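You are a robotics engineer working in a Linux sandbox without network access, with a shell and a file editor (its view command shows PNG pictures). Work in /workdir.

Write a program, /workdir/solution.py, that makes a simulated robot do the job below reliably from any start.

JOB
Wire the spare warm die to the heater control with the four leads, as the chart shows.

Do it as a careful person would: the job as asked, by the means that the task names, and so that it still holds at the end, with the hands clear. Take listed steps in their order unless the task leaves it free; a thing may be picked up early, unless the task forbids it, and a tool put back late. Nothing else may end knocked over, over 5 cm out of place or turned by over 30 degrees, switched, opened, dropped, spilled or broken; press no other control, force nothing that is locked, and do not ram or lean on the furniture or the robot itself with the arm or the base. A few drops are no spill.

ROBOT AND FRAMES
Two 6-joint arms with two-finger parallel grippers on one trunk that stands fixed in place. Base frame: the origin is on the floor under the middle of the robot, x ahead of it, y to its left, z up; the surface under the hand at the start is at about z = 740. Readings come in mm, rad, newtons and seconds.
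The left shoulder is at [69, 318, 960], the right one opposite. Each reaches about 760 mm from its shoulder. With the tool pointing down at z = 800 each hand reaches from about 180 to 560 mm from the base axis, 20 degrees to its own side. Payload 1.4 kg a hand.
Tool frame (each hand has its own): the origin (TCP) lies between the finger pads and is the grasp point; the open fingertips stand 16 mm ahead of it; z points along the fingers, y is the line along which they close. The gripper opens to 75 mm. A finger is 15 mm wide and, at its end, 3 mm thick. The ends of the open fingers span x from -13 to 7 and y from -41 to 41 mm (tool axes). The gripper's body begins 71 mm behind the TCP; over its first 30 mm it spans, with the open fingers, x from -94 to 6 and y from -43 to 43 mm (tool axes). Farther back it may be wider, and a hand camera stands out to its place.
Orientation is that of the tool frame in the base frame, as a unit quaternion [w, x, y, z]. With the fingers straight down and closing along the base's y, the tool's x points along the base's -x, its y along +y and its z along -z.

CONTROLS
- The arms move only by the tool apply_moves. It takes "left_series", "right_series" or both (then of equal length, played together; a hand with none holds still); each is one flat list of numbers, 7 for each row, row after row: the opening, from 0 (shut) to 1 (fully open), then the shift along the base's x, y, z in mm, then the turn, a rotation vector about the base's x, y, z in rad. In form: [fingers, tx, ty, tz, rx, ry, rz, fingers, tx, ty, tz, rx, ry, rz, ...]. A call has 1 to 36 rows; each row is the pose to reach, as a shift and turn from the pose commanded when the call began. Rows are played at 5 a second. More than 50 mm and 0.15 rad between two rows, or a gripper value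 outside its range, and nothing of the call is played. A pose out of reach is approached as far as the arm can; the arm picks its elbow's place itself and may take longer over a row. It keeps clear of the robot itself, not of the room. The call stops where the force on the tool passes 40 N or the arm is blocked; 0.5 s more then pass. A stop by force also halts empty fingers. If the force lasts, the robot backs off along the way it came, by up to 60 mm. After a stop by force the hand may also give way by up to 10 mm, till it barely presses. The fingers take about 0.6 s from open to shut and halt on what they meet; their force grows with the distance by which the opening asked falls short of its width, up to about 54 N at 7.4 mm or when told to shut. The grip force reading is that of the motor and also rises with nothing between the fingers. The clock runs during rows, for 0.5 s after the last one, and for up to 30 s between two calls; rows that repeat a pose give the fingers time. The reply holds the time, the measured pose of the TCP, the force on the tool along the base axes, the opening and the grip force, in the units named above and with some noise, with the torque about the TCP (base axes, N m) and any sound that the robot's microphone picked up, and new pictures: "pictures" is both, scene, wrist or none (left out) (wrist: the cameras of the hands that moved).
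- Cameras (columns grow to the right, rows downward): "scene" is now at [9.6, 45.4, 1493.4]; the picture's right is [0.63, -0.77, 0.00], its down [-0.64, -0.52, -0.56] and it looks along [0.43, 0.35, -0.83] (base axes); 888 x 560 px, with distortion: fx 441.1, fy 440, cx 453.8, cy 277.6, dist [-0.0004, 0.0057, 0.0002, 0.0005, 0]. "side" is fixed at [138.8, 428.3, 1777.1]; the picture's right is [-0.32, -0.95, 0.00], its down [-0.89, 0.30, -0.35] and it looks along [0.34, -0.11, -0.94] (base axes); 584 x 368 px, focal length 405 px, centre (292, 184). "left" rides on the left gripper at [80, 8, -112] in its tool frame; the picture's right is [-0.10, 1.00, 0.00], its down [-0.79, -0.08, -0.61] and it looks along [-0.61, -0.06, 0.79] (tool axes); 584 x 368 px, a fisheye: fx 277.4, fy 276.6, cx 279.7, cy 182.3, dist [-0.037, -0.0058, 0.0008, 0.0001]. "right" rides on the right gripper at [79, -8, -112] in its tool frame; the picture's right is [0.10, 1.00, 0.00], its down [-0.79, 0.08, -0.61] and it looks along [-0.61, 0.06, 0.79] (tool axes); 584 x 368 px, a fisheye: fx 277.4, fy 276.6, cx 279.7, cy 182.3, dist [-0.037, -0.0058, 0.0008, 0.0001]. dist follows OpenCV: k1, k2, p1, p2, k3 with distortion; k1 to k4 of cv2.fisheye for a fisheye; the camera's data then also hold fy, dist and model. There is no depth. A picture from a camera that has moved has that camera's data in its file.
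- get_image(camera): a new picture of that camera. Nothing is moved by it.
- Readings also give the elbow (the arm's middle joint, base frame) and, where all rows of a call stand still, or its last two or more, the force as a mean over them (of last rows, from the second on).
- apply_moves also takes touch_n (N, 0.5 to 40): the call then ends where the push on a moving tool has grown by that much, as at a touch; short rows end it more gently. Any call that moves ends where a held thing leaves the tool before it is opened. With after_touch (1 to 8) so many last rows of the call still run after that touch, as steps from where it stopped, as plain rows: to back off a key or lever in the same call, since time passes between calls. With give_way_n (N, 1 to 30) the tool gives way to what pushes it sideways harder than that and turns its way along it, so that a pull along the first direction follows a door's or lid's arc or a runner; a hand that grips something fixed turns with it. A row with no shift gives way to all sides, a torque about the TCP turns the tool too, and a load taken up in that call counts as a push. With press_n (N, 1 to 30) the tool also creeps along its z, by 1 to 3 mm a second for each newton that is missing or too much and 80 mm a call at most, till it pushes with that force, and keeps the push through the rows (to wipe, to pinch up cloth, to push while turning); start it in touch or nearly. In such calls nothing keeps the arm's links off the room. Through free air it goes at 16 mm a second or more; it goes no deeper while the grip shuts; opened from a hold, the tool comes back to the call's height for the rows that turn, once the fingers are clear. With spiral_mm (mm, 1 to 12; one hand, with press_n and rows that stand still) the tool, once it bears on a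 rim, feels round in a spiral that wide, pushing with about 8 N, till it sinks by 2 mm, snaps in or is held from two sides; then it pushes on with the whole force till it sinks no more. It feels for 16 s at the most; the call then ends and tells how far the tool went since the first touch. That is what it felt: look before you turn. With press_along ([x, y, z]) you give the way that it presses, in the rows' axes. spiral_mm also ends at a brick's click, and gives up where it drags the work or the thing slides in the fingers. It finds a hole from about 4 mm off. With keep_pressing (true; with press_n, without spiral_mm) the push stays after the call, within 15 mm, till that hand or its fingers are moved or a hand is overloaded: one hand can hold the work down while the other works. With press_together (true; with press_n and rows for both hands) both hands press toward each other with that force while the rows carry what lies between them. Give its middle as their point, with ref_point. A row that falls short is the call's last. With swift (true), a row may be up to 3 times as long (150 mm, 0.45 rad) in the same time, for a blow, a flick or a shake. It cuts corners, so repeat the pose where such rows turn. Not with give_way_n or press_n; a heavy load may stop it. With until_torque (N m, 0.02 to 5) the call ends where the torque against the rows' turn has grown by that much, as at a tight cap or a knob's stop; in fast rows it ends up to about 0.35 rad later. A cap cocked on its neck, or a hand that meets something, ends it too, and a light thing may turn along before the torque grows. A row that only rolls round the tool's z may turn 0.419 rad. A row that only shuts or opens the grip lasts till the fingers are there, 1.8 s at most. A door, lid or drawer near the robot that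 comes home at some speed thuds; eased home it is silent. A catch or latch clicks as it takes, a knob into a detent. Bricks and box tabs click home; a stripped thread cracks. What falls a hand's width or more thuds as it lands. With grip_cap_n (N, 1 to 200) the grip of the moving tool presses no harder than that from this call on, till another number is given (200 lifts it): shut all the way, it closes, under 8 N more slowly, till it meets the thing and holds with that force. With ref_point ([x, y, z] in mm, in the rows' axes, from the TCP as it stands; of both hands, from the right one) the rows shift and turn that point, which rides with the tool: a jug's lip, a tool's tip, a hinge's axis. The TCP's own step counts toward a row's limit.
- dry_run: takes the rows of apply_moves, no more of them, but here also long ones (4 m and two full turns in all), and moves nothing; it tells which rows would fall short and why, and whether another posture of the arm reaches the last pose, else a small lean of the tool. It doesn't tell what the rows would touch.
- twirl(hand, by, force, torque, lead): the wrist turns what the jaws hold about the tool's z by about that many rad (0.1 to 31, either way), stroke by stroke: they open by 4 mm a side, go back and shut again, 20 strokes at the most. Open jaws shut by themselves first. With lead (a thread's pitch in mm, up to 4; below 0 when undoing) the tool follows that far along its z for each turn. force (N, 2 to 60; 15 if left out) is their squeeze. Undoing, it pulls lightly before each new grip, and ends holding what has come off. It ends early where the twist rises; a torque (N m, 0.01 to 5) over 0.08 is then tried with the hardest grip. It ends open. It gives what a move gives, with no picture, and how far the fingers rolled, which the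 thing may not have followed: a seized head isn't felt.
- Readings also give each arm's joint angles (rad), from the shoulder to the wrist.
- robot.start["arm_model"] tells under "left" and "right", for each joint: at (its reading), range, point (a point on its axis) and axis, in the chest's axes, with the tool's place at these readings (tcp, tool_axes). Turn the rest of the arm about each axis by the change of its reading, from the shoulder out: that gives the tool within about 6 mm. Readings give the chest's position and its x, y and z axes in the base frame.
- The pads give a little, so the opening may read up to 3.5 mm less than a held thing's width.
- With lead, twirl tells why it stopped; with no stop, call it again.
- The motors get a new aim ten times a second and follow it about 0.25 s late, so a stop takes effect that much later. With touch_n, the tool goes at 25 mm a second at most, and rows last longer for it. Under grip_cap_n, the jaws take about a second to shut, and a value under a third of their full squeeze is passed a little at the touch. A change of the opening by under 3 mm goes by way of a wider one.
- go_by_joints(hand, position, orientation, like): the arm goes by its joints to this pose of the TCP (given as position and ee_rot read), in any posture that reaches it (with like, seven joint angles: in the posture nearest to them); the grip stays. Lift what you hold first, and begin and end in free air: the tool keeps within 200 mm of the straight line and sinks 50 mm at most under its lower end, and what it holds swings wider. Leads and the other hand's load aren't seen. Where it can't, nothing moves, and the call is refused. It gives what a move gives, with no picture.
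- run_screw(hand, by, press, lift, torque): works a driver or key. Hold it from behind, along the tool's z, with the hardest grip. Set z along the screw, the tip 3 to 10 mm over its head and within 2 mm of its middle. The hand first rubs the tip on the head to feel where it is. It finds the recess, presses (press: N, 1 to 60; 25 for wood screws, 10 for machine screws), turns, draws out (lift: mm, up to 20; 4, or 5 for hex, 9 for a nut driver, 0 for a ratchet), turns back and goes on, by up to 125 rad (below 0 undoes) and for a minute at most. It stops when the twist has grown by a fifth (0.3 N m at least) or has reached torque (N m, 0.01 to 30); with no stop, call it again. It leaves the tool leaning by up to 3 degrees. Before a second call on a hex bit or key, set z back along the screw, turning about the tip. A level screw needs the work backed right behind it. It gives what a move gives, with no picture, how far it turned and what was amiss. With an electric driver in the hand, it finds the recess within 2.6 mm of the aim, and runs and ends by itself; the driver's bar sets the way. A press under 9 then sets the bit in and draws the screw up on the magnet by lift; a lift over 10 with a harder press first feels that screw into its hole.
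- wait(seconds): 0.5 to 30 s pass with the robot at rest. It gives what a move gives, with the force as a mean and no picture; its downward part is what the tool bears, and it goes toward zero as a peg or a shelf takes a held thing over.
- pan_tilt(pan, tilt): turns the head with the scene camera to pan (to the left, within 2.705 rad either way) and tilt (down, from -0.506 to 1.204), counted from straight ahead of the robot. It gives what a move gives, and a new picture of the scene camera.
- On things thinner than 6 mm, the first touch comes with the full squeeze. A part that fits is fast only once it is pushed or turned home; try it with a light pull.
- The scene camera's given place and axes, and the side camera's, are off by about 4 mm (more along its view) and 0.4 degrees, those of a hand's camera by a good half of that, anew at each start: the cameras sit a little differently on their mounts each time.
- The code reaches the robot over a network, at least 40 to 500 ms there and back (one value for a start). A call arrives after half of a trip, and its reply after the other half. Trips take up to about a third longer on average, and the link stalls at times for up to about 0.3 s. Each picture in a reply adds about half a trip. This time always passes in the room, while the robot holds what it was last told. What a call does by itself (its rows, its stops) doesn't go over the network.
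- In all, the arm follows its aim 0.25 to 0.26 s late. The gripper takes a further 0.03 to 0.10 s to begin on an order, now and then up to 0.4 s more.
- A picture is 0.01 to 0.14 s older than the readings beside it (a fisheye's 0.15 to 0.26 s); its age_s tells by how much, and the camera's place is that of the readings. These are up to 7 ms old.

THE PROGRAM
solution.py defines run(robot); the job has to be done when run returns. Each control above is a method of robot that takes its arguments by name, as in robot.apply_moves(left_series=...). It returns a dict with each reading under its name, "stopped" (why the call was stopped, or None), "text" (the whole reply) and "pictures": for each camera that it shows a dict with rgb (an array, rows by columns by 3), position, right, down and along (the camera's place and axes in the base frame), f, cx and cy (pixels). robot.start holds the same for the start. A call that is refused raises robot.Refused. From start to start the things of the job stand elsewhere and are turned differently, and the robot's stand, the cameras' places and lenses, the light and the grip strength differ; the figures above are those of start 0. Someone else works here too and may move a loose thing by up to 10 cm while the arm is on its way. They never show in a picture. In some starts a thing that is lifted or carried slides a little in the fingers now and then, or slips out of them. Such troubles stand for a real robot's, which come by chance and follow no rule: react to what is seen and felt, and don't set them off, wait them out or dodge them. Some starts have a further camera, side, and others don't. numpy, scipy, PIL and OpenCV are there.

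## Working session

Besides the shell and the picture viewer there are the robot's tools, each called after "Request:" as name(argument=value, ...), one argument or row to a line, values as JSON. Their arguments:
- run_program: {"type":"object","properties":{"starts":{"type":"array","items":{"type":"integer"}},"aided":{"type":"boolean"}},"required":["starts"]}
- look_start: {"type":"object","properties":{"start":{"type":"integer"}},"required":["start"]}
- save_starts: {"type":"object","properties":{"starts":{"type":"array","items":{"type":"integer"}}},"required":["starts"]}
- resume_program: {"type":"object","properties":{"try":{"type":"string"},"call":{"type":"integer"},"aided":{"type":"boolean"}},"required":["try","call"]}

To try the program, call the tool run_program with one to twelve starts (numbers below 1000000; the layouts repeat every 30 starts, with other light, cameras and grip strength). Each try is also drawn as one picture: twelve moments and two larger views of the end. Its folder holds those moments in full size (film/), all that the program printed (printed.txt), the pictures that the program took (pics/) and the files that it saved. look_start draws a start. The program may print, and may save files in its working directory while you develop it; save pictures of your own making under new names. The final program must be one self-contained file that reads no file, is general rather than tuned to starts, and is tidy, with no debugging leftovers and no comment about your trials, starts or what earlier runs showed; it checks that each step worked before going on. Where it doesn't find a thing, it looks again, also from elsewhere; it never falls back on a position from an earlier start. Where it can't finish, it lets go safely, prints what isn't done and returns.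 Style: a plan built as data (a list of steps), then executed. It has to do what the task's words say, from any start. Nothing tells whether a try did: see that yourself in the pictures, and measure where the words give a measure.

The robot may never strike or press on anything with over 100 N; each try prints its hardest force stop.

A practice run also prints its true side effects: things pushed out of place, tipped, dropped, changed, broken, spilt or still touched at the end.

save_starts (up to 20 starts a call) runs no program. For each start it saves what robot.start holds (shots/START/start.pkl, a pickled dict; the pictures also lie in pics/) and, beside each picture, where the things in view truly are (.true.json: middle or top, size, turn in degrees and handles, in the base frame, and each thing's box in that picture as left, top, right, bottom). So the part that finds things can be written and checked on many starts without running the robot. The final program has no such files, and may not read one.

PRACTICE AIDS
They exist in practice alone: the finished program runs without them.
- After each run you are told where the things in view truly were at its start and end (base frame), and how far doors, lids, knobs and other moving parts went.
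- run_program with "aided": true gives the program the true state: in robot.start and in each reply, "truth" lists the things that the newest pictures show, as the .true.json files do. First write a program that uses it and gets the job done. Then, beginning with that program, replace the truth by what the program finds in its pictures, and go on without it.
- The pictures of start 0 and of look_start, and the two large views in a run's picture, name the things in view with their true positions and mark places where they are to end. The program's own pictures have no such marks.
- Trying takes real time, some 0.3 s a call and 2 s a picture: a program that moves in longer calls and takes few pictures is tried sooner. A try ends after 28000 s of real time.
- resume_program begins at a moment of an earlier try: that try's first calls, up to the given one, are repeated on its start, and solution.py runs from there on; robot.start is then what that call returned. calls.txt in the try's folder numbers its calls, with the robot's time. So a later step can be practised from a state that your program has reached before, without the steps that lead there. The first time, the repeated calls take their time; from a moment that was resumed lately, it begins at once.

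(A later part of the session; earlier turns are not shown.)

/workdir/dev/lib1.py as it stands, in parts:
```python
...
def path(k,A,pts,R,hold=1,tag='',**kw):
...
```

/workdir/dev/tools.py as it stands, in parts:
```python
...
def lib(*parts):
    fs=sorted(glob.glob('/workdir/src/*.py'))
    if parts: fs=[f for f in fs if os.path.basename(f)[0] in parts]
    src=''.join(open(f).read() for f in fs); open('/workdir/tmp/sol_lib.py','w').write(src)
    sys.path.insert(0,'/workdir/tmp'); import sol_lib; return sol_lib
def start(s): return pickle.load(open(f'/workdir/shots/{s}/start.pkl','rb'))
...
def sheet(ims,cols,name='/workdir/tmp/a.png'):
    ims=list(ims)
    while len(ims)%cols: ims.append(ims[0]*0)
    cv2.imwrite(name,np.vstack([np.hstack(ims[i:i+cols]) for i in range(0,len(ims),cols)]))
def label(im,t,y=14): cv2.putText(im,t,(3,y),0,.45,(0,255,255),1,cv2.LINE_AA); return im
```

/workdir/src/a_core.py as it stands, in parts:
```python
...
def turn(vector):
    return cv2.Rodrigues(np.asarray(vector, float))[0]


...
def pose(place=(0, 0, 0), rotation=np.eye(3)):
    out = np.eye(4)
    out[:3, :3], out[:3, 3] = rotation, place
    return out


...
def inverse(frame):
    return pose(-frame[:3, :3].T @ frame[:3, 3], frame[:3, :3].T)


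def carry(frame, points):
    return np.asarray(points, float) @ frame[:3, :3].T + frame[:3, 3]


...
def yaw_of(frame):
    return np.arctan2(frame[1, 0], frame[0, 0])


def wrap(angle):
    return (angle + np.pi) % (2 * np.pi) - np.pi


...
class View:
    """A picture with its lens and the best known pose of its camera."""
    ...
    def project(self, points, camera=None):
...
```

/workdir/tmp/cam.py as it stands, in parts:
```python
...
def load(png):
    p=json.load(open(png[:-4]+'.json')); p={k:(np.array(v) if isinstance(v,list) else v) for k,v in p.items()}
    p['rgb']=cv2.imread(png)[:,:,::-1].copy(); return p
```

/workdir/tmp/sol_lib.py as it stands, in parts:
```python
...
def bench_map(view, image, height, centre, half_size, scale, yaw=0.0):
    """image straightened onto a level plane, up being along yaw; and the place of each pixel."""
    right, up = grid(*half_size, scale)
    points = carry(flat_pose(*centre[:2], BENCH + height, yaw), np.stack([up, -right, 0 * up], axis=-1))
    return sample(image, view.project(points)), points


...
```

View /workdir/tmp/a.png

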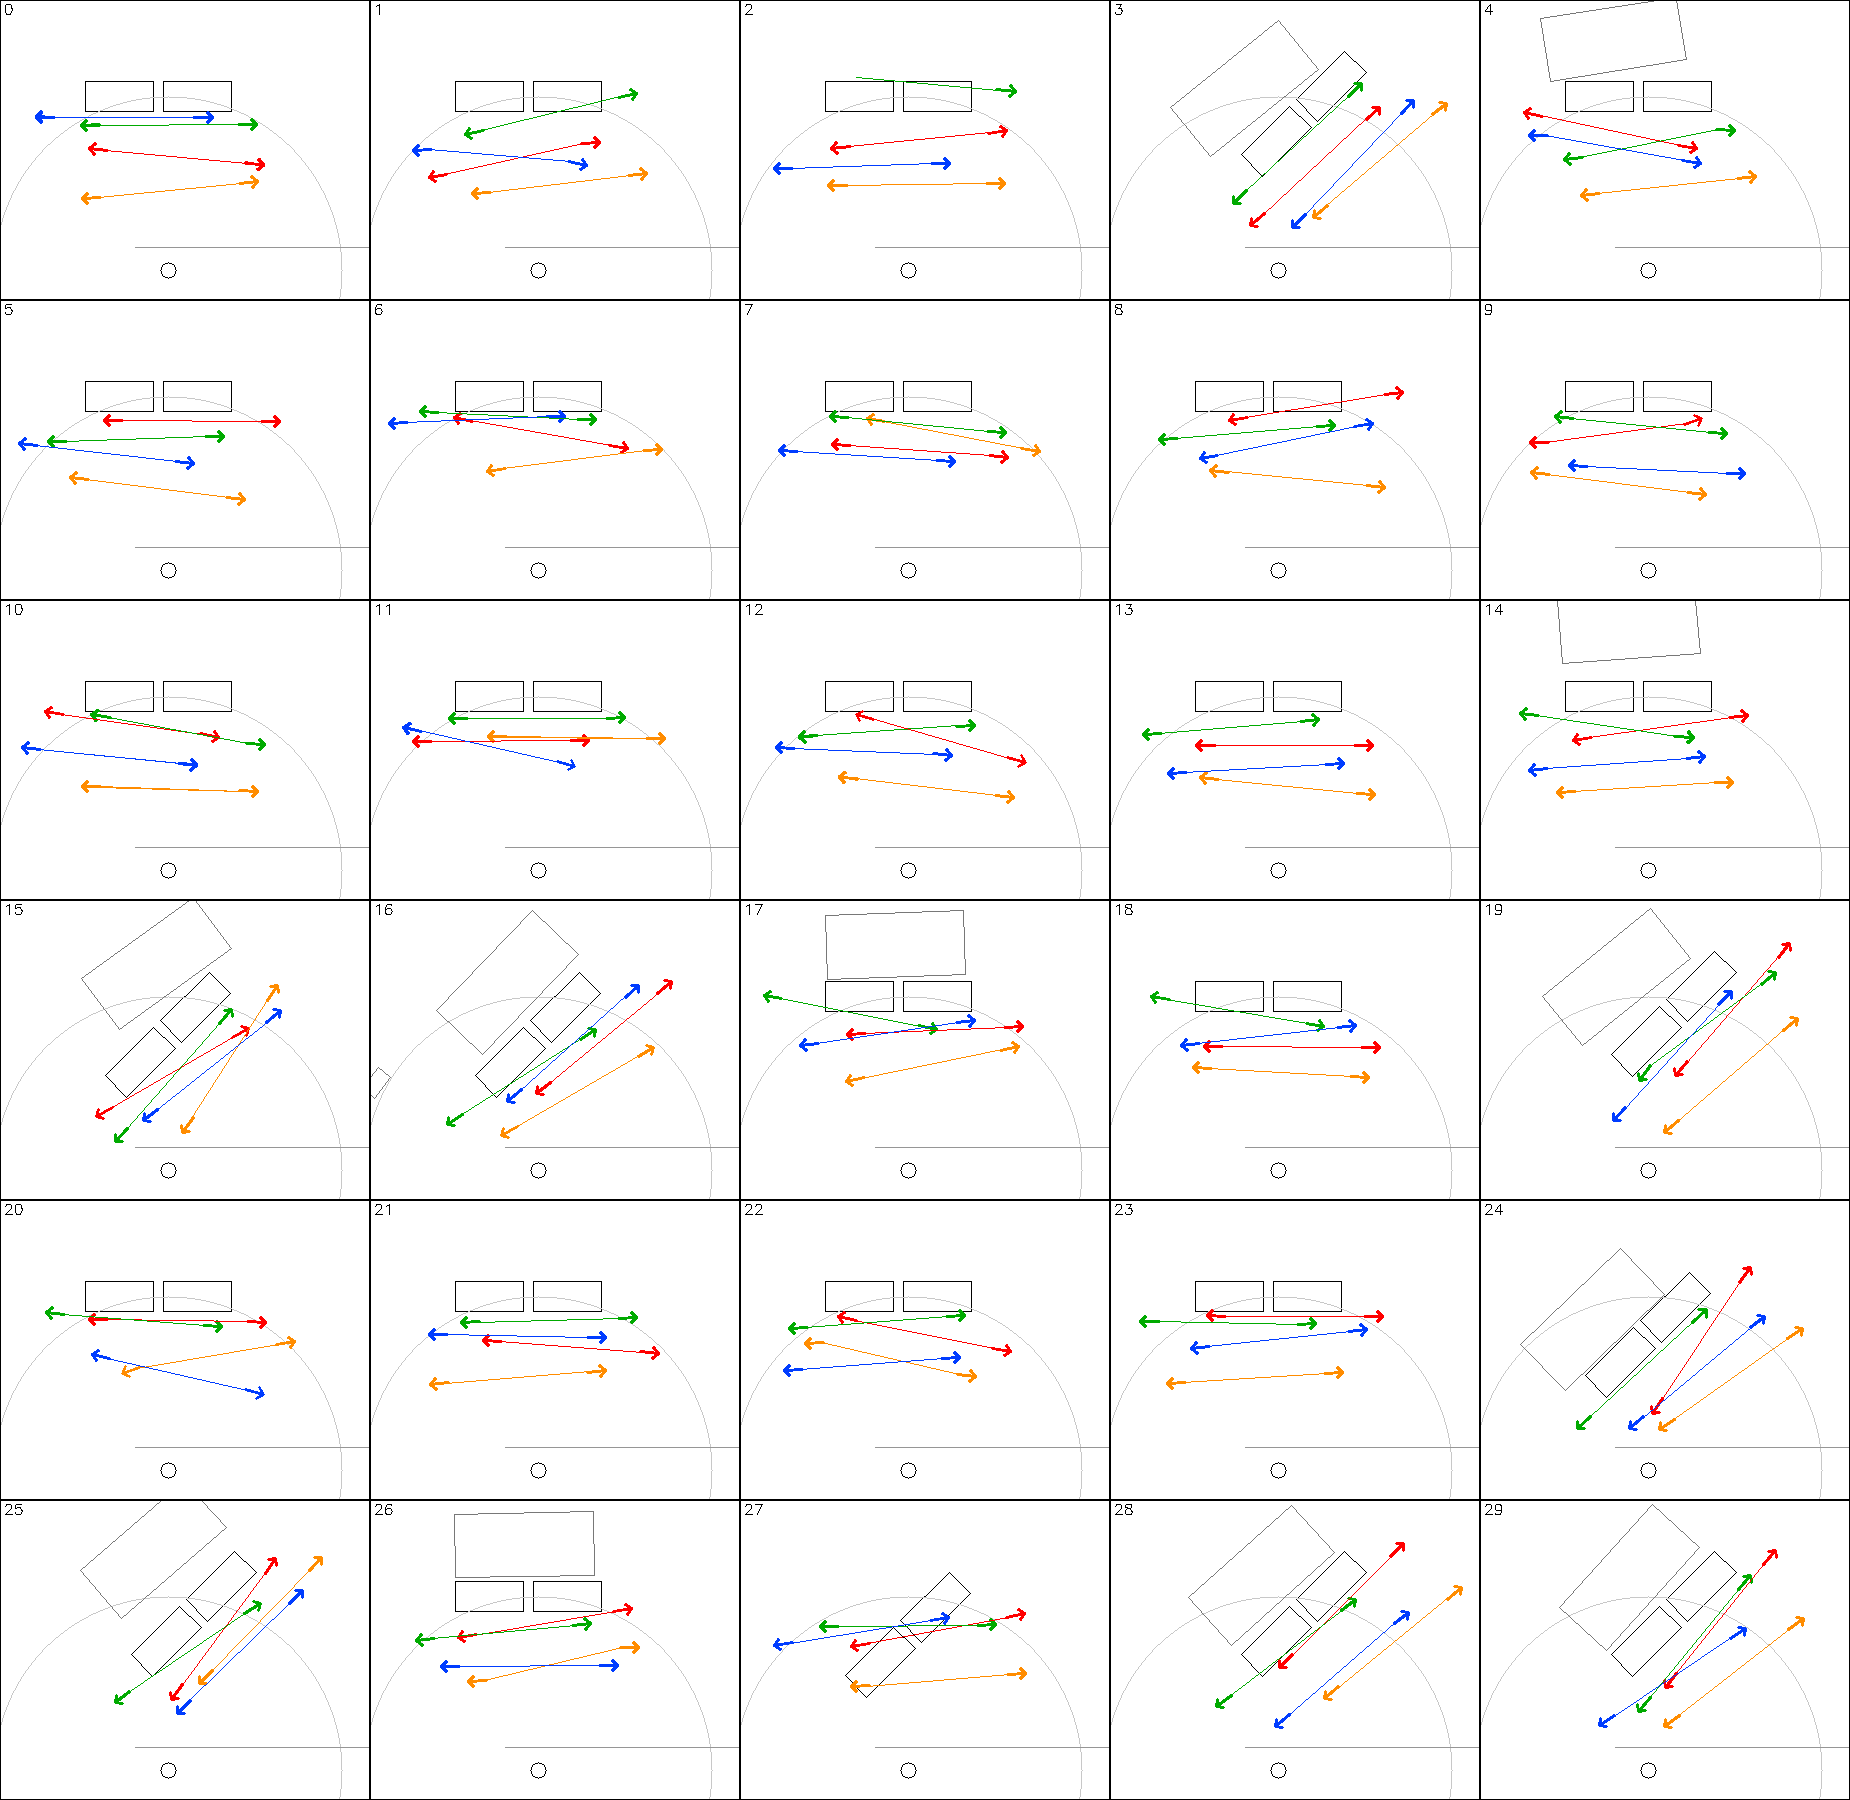

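```bash
cd /workdir && cat > src/e_kin.py <<'E'
# ---------------------------------------------------------------- the arm's build

# Each link: the shift to its joint and that joint's axis. Then the shift to the TCP.
LINKS = [((0, 0, 0), Z), ((20, 0, 0), Y), ((0, 0, 264), Y), ((-60, 0, 245), Y), ((0, 0, 74), X), ((0, 0, 0), Z)]
TOOL_OFFSET = np.array([44.0, 0.0, 166.3])
JOINT_RANGES = np.array([(-2.55, 2.55), (-1.53, 2.05), (0.55, 3.05), (-1.53, 1.53), (-1.53, 1.53), (-2.05, 2.05)])
JOINT_STIFFNESS = np.array([80e3, 80e3, 80e3, 10e3, 10e3, 10e3])  # N mm per rad


def tool_pose(place, yaw, pitch, roll=0.0):
    """Fingers down, then leant to point along yaw by pitch, then rolled about that level direction."""
    return pose(place, turn(Z * yaw) @ turn(X * roll) @ turn(Y * (np.pi - pitch)))


def chain(shoulder, joints):
    """The frames of the six joints and of the tool."""
    frames = [pose(shoulder)]
    for (shift, axis), angle in zip(LINKS, joints):
        frames.append(frames[-1] @ pose(shift, turn(axis * angle)))
    return frames[1:] + [frames[-1] @ pose(TOOL_OFFSET)]


def solve_joints(shoulder, tool):
    """The joint angles for a tool pose, with the elbow up; the arm is stretched if it falls short."""
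    wrist = carry(tool, -TOOL_OFFSET) - shoulder
    azimuth = np.arctan2(wrist[1], wrist[0])
    axes = turn(Z * -azimuth) @ tool[:3, :3]
    lean = np.arctan2(axes[0, 2], axes[2, 2])
    out = np.hypot(wrist[0], wrist[1]) - LINKS[1][0][0] - LINKS[4][0][2] * np.sin(lean)
    up = wrist[2] - LINKS[4][0][2] * np.cos(lean)
    upper, (back, _, along) = LINKS[2][0][2], LINKS[3][0]
    fore = np.hypot(back, along)
    bend = np.arccos(np.clip((out * out + up * up - upper * upper - fore * fore) / (2 * upper * fore), -1, 1))
    lift = np.arctan2(out, up) - np.arctan2(fore * np.sin(bend), upper + fore * np.cos(bend))
    elbow = bend - np.arctan2(back, along)
    return np.array([azimuth, lift, elbow, wrap(lean - lift - elbow), -np.arcsin(np.clip(axes[1, 2], -1, 1)), np.arctan2(axes[1, 0], axes[1, 1])])


def joint_room(joints):
    return min((joints - JOINT_RANGES[:, 0]).min(), (JOINT_RANGES[:, 1] - joints).min())


def hand_points(opening):
    """Points on the skin of fingers, gripper and hand camera, in the tool's frame."""
    points = []
    for z, front, thick in ((16, -4, 3), (4, -15, 7), (-8, -26, 11), (-20, -37, 15), (-33, -49, 20), (-47, -86, 25)):
        points += itertools.product(np.linspace(front, 6.5, 2 + int(-front / 30)), (-opening / 2 - thick, opening / 2 + thick), (z,))
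    points += itertools.product(np.linspace(-94, 6, 4), (-43, 0, 43), (-71, -101))
    points += itertools.product((-84, -4), (-40, 40), (-140, -180, -220))
    points += itertools.product((68, 88, 108), (-28, 0, 28), (-100, -125, -150))
    return np.array(points, float)


E
cat > tmp/k2.py <<'E'
import sys; sys.path.insert(0,'/workdir/dev')
from tools import *
from scipy.spatial.transform import Rotation as Rot
S=lib('a','b','c','d','e')
def rd(r,side):
    q=r[side+'_ee_rot']; return S.pose(r[side+'_position'],Rot.from_quat([*q[1:],q[0]]).as_matrix())
log=pickle.load(open('/workdir/runs/005_start13/log.pkl','rb'))
ims=[]
for tag,side,p,R,r in log:
    for sd,sg in (('left',1),('right',-1)):
        T=rd(r,sd); sh=np.array([60,300*sg,960.]); q=S.solve_joints(sh,T); j=np.array(r[sd+'_joint angles'])[[0,1,3,4,5,6]]
        mine=np.array([-sg*j[0],j[1],j[2],j[3],sg*(np.pi/2-j[4]),-sg*j[5]])
        if sd==side: print(tag,sd,(q-mine)*1000,np.abs(S.chain(sh,q)[-1]-T).max())
    if 'right' in r['pictures'] or 'scene' in r['pictures']:
        for cam in ('right','scene'):
            if cam not in r['pictures']: continue
            v=S.View(r['pictures'][cam]); T=rd(r,'left'); k=3
            uv=v.project(S.carry(T,S.hand_points(r['left_grip_width']))); c=uv.mean(0)
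            im=cv2.resize(cv2.getRectSubPix(v.rgb,(300,300),tuple(c))[:,:,::-1],None,fx=k,fy=k,interpolation=cv2.INTER_CUBIC); im=(255*(im/255)**.55).astype(np.uint8)
            for u in uv: cv2.circle(im,tuple(((u-c+150)*k).astype(int)),2,(0,255,255),-1)
            ims.append(im[::-1,::-1] if cam=='right' else im)
sheet(ims,2)
E
python3 tmp/k2.py
```

```text
a left [ 0.93 -0.01 -1.06  1.11  0.09  0.38] 2.2737367544323206e-13
v left [-0.54 -0.21  1.19 -0.1   0.24 -0.64] 1.1368683772161603e-13
v left [ 1.52 -0.45  0.33 -0.81  1.77  0.3 ] 1.1368683772161603e-13
v left [ 0.05 -0.09 -0.8  -1.36 -0.43 -0.73] 1.1368683772161603e-13
v left [ 0.04 -1.66 -0.02  0.81 -0.3  -0.6 ] 5.684341886080802e-14
v left [ 0.21  1.03 -2.13  2.   -0.33  0.97] 1.1368683772161603e-13
v left [-0.55  0.29 -1.84  1.13  1.22  1.06] 2.220446049250313e-16
v left [-0.27 -0.48  0.79 -1.16  0.58  0.54] 5.684341886080802e-14
v left [-0.79  0.09 -1.43  1.36 -1.3  -1.97] 1.1368683772161603e-13
v left [-0.08 -0.65  1.18 -0.58 -0.38 -0.22] 8.526512829121202e-14
v left [ 0.7  -0.16 -0.35  1.02  0.39  1.91] 2.2737367544323206e-13
v left [-0.14 -0.22 -0.56  0.6  -0.25  1.27] 1.1368683772161603e-13
v left [-0.78 -0.77 -0.71 -0.52 -0.54  0.21] 1.1368683772161603e-13
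side left [ 0.58 -0.64  1.28 -0.78  1.03  1.62] 2.2737367544323206e-13
r right [-1.53 -0.1  -0.55 -1.03 -1.36 -1.13] 2.2737367544323206e-13
r right [-0.11 -1.16  1.28 -0.48 -1.36 -0.3 ] 1.1368683772161603e-13
side left [ 0.78 -2.13  1.23 -0.93 -0.   -0.22] 1.1368683772161603e-13Traceback (most recent call last):
  File "/workdir/tmp/k2.py", line 11, in <module>
    T=rd(r,sd); sh=np.array([60,300*sg,960.]); q=S.solve_joints(sh,T); j=np.array(r[sd+'_joint angles'])[[0,1,3,4,5,6]]
  File "/workdir/tmp/k2.py", line 6, in rd
    q=r[side+'_ee_rot']; return S.pose(r[side+'_position'],Rot.from_quat([*q[1:],q[0]]).as_matrix())
      ~^^^^^^^^^^^^^^^^
KeyError: 'left_ee_rot'
```

View /workdir/tmp/a.png

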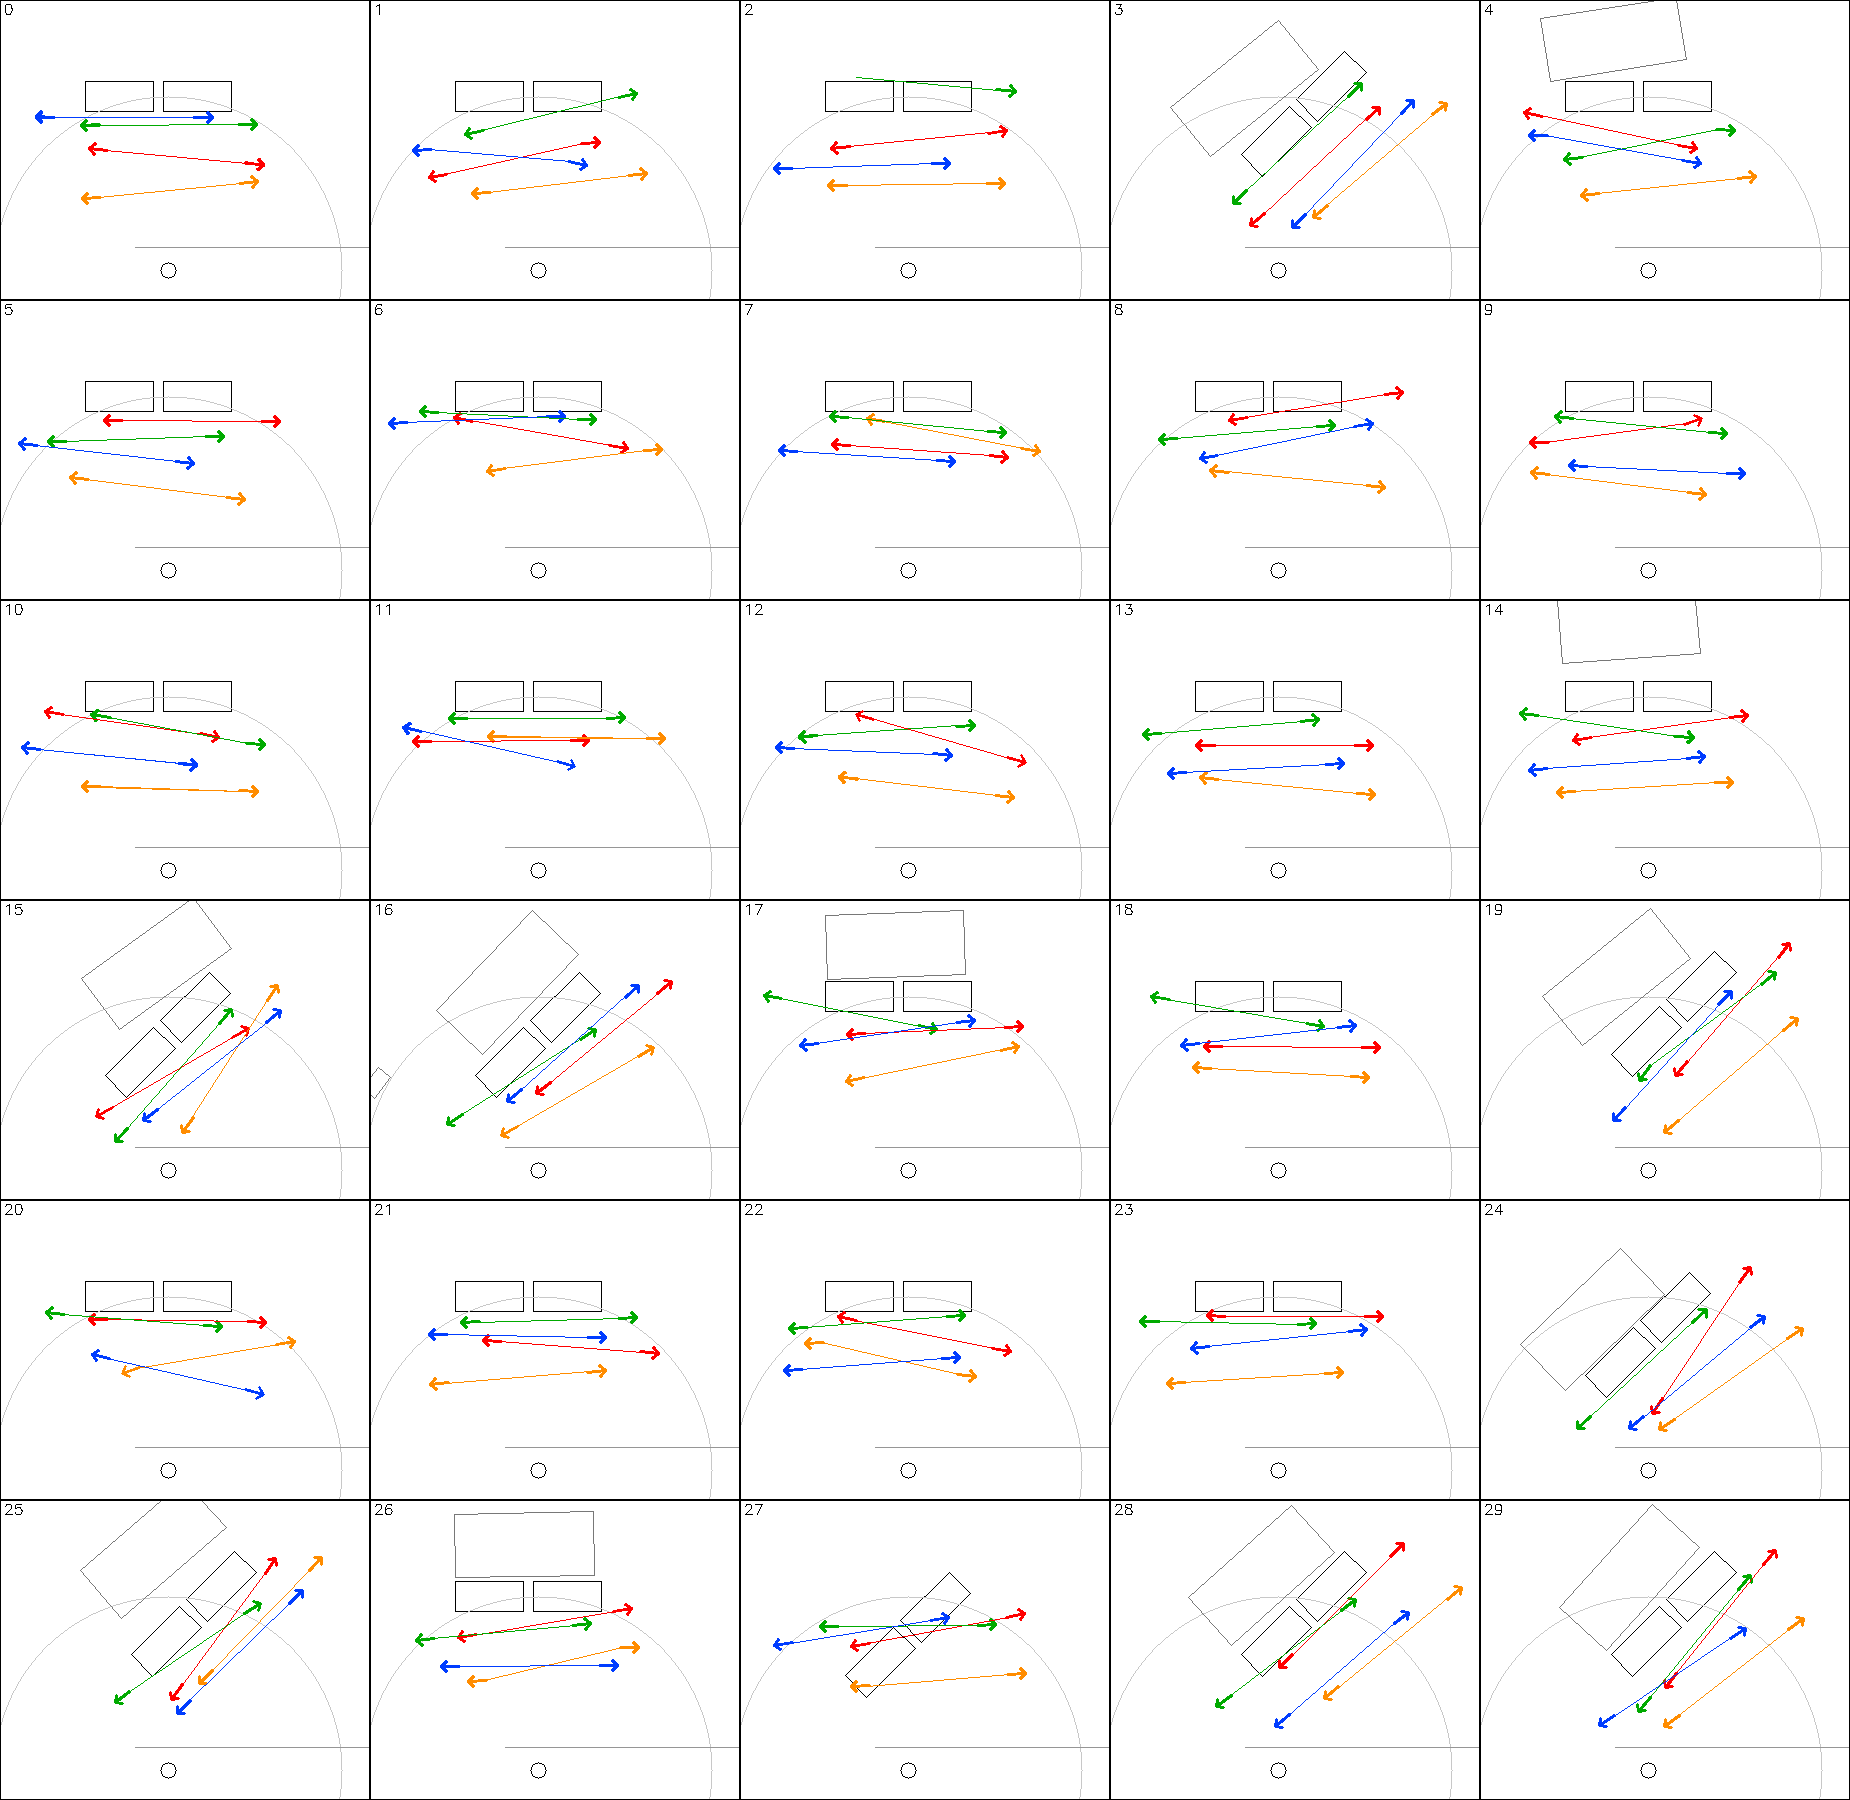

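```bash
cd /workdir && sed -i "s/^for tag,side,p,R,r in log:/last=None\nfor tag,side,p,R,r in log:\n    if 'left_ee_rot' not in r: r={**last,'pictures':r['pictures']}\n    last=r/; s/if sd==side: print/if 0: print/" tmp/k2.py && python3 tmp/k2.py && echo ok
```

```text
ok
```

View /workdir/tmp/a.png

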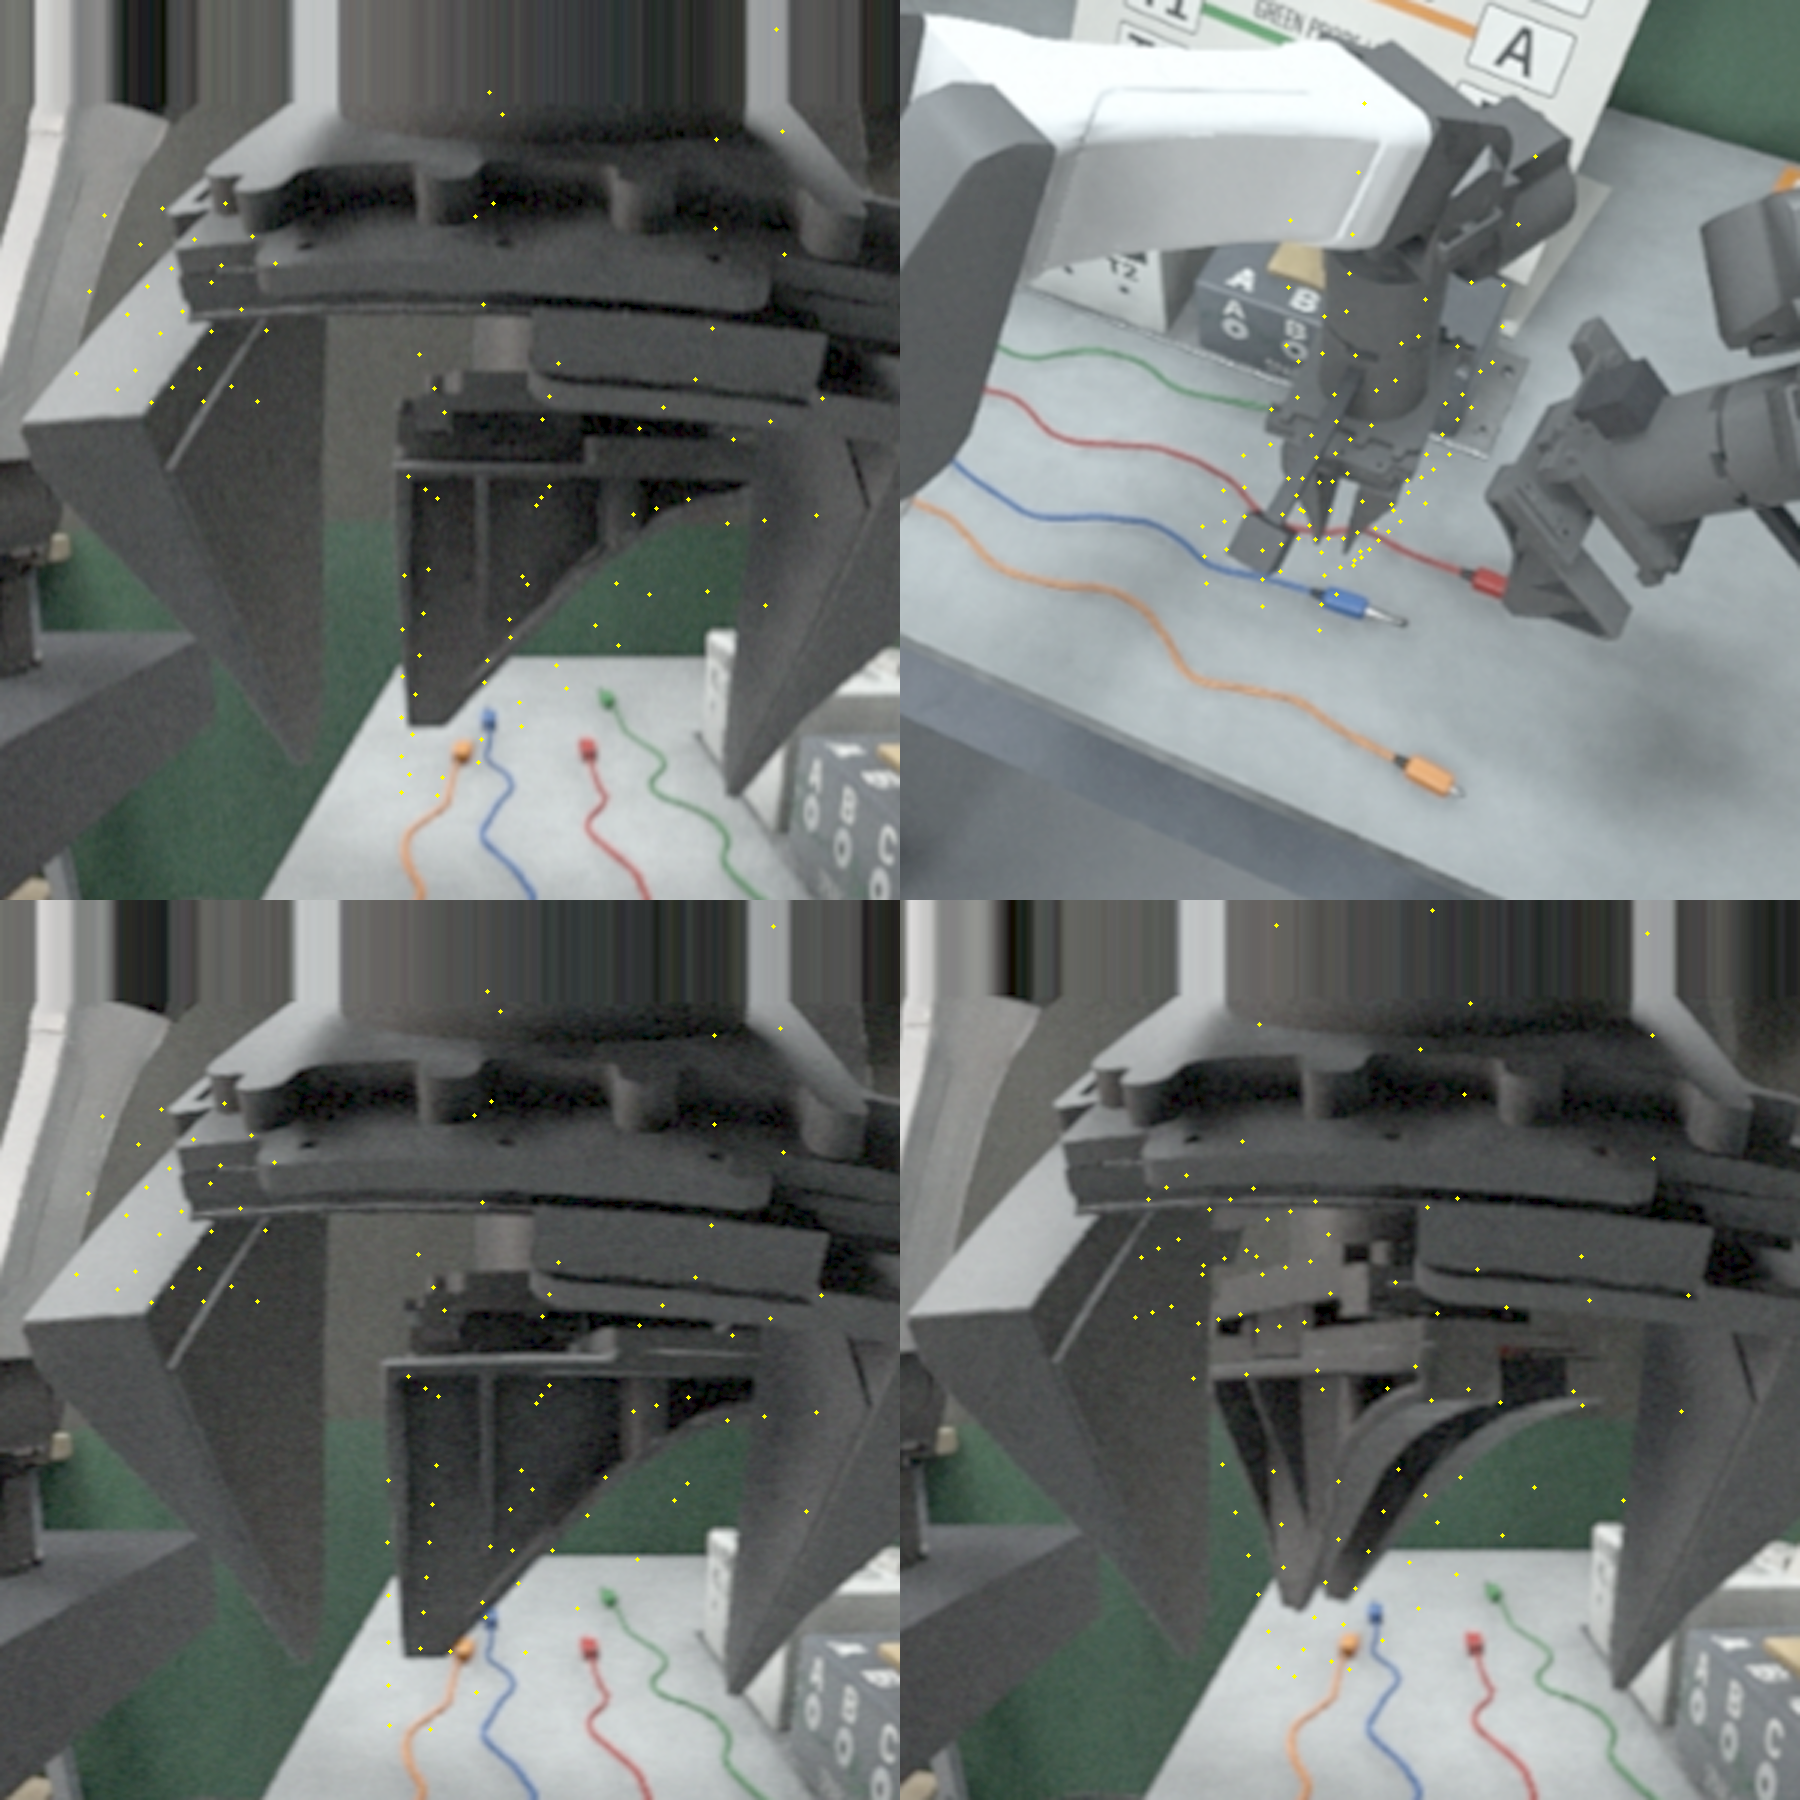

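```bash
cd /workdir && sed -i 's/itertools.product((68, 88, 108), (-28, 0, 28), (-100, -125, -150))/itertools.product((70, 89, 108), (-23, 0, 23), (-103, -123, -143))/' src/e_kin.py && cat > tmp/r3.py <<'E'
import sys; sys.path.insert(0,'/workdir/dev')
from tools import *
S=lib('a','b','c','d'); rigs=pickle.load(open('/workdir/tmp/rigs.pkl','rb'))
ims=[]
for s in (2,13,15,29):
    v=S.View(start(s)['pictures']['scene']); rig=rigs[s]; k=.6
    im,_=S.bench_map(v,v.rgb,2,S.carry(rig,[-100,0,0]),(700,450),k,S.yaw_of(rig)); im=im[:,:,::-1].copy()
    for y in range(-600,601,100):
        for x in range(-500,301,100): cv2.circle(im,(int((700-y)*k),int((350-x)*k)),2 if x and y else 3,(0,255,255),-1)
    b=S.carry(S.inverse(rig),[60,300,740]); cv2.circle(im,(int((700-b[1])*k),int((350-b[0])*k)),8,(255,0,255))
    ims.append(label(im,str(s)))
sheet(ims,2)
E
python3 tmp/r3.py
```

```text
(no output)
```

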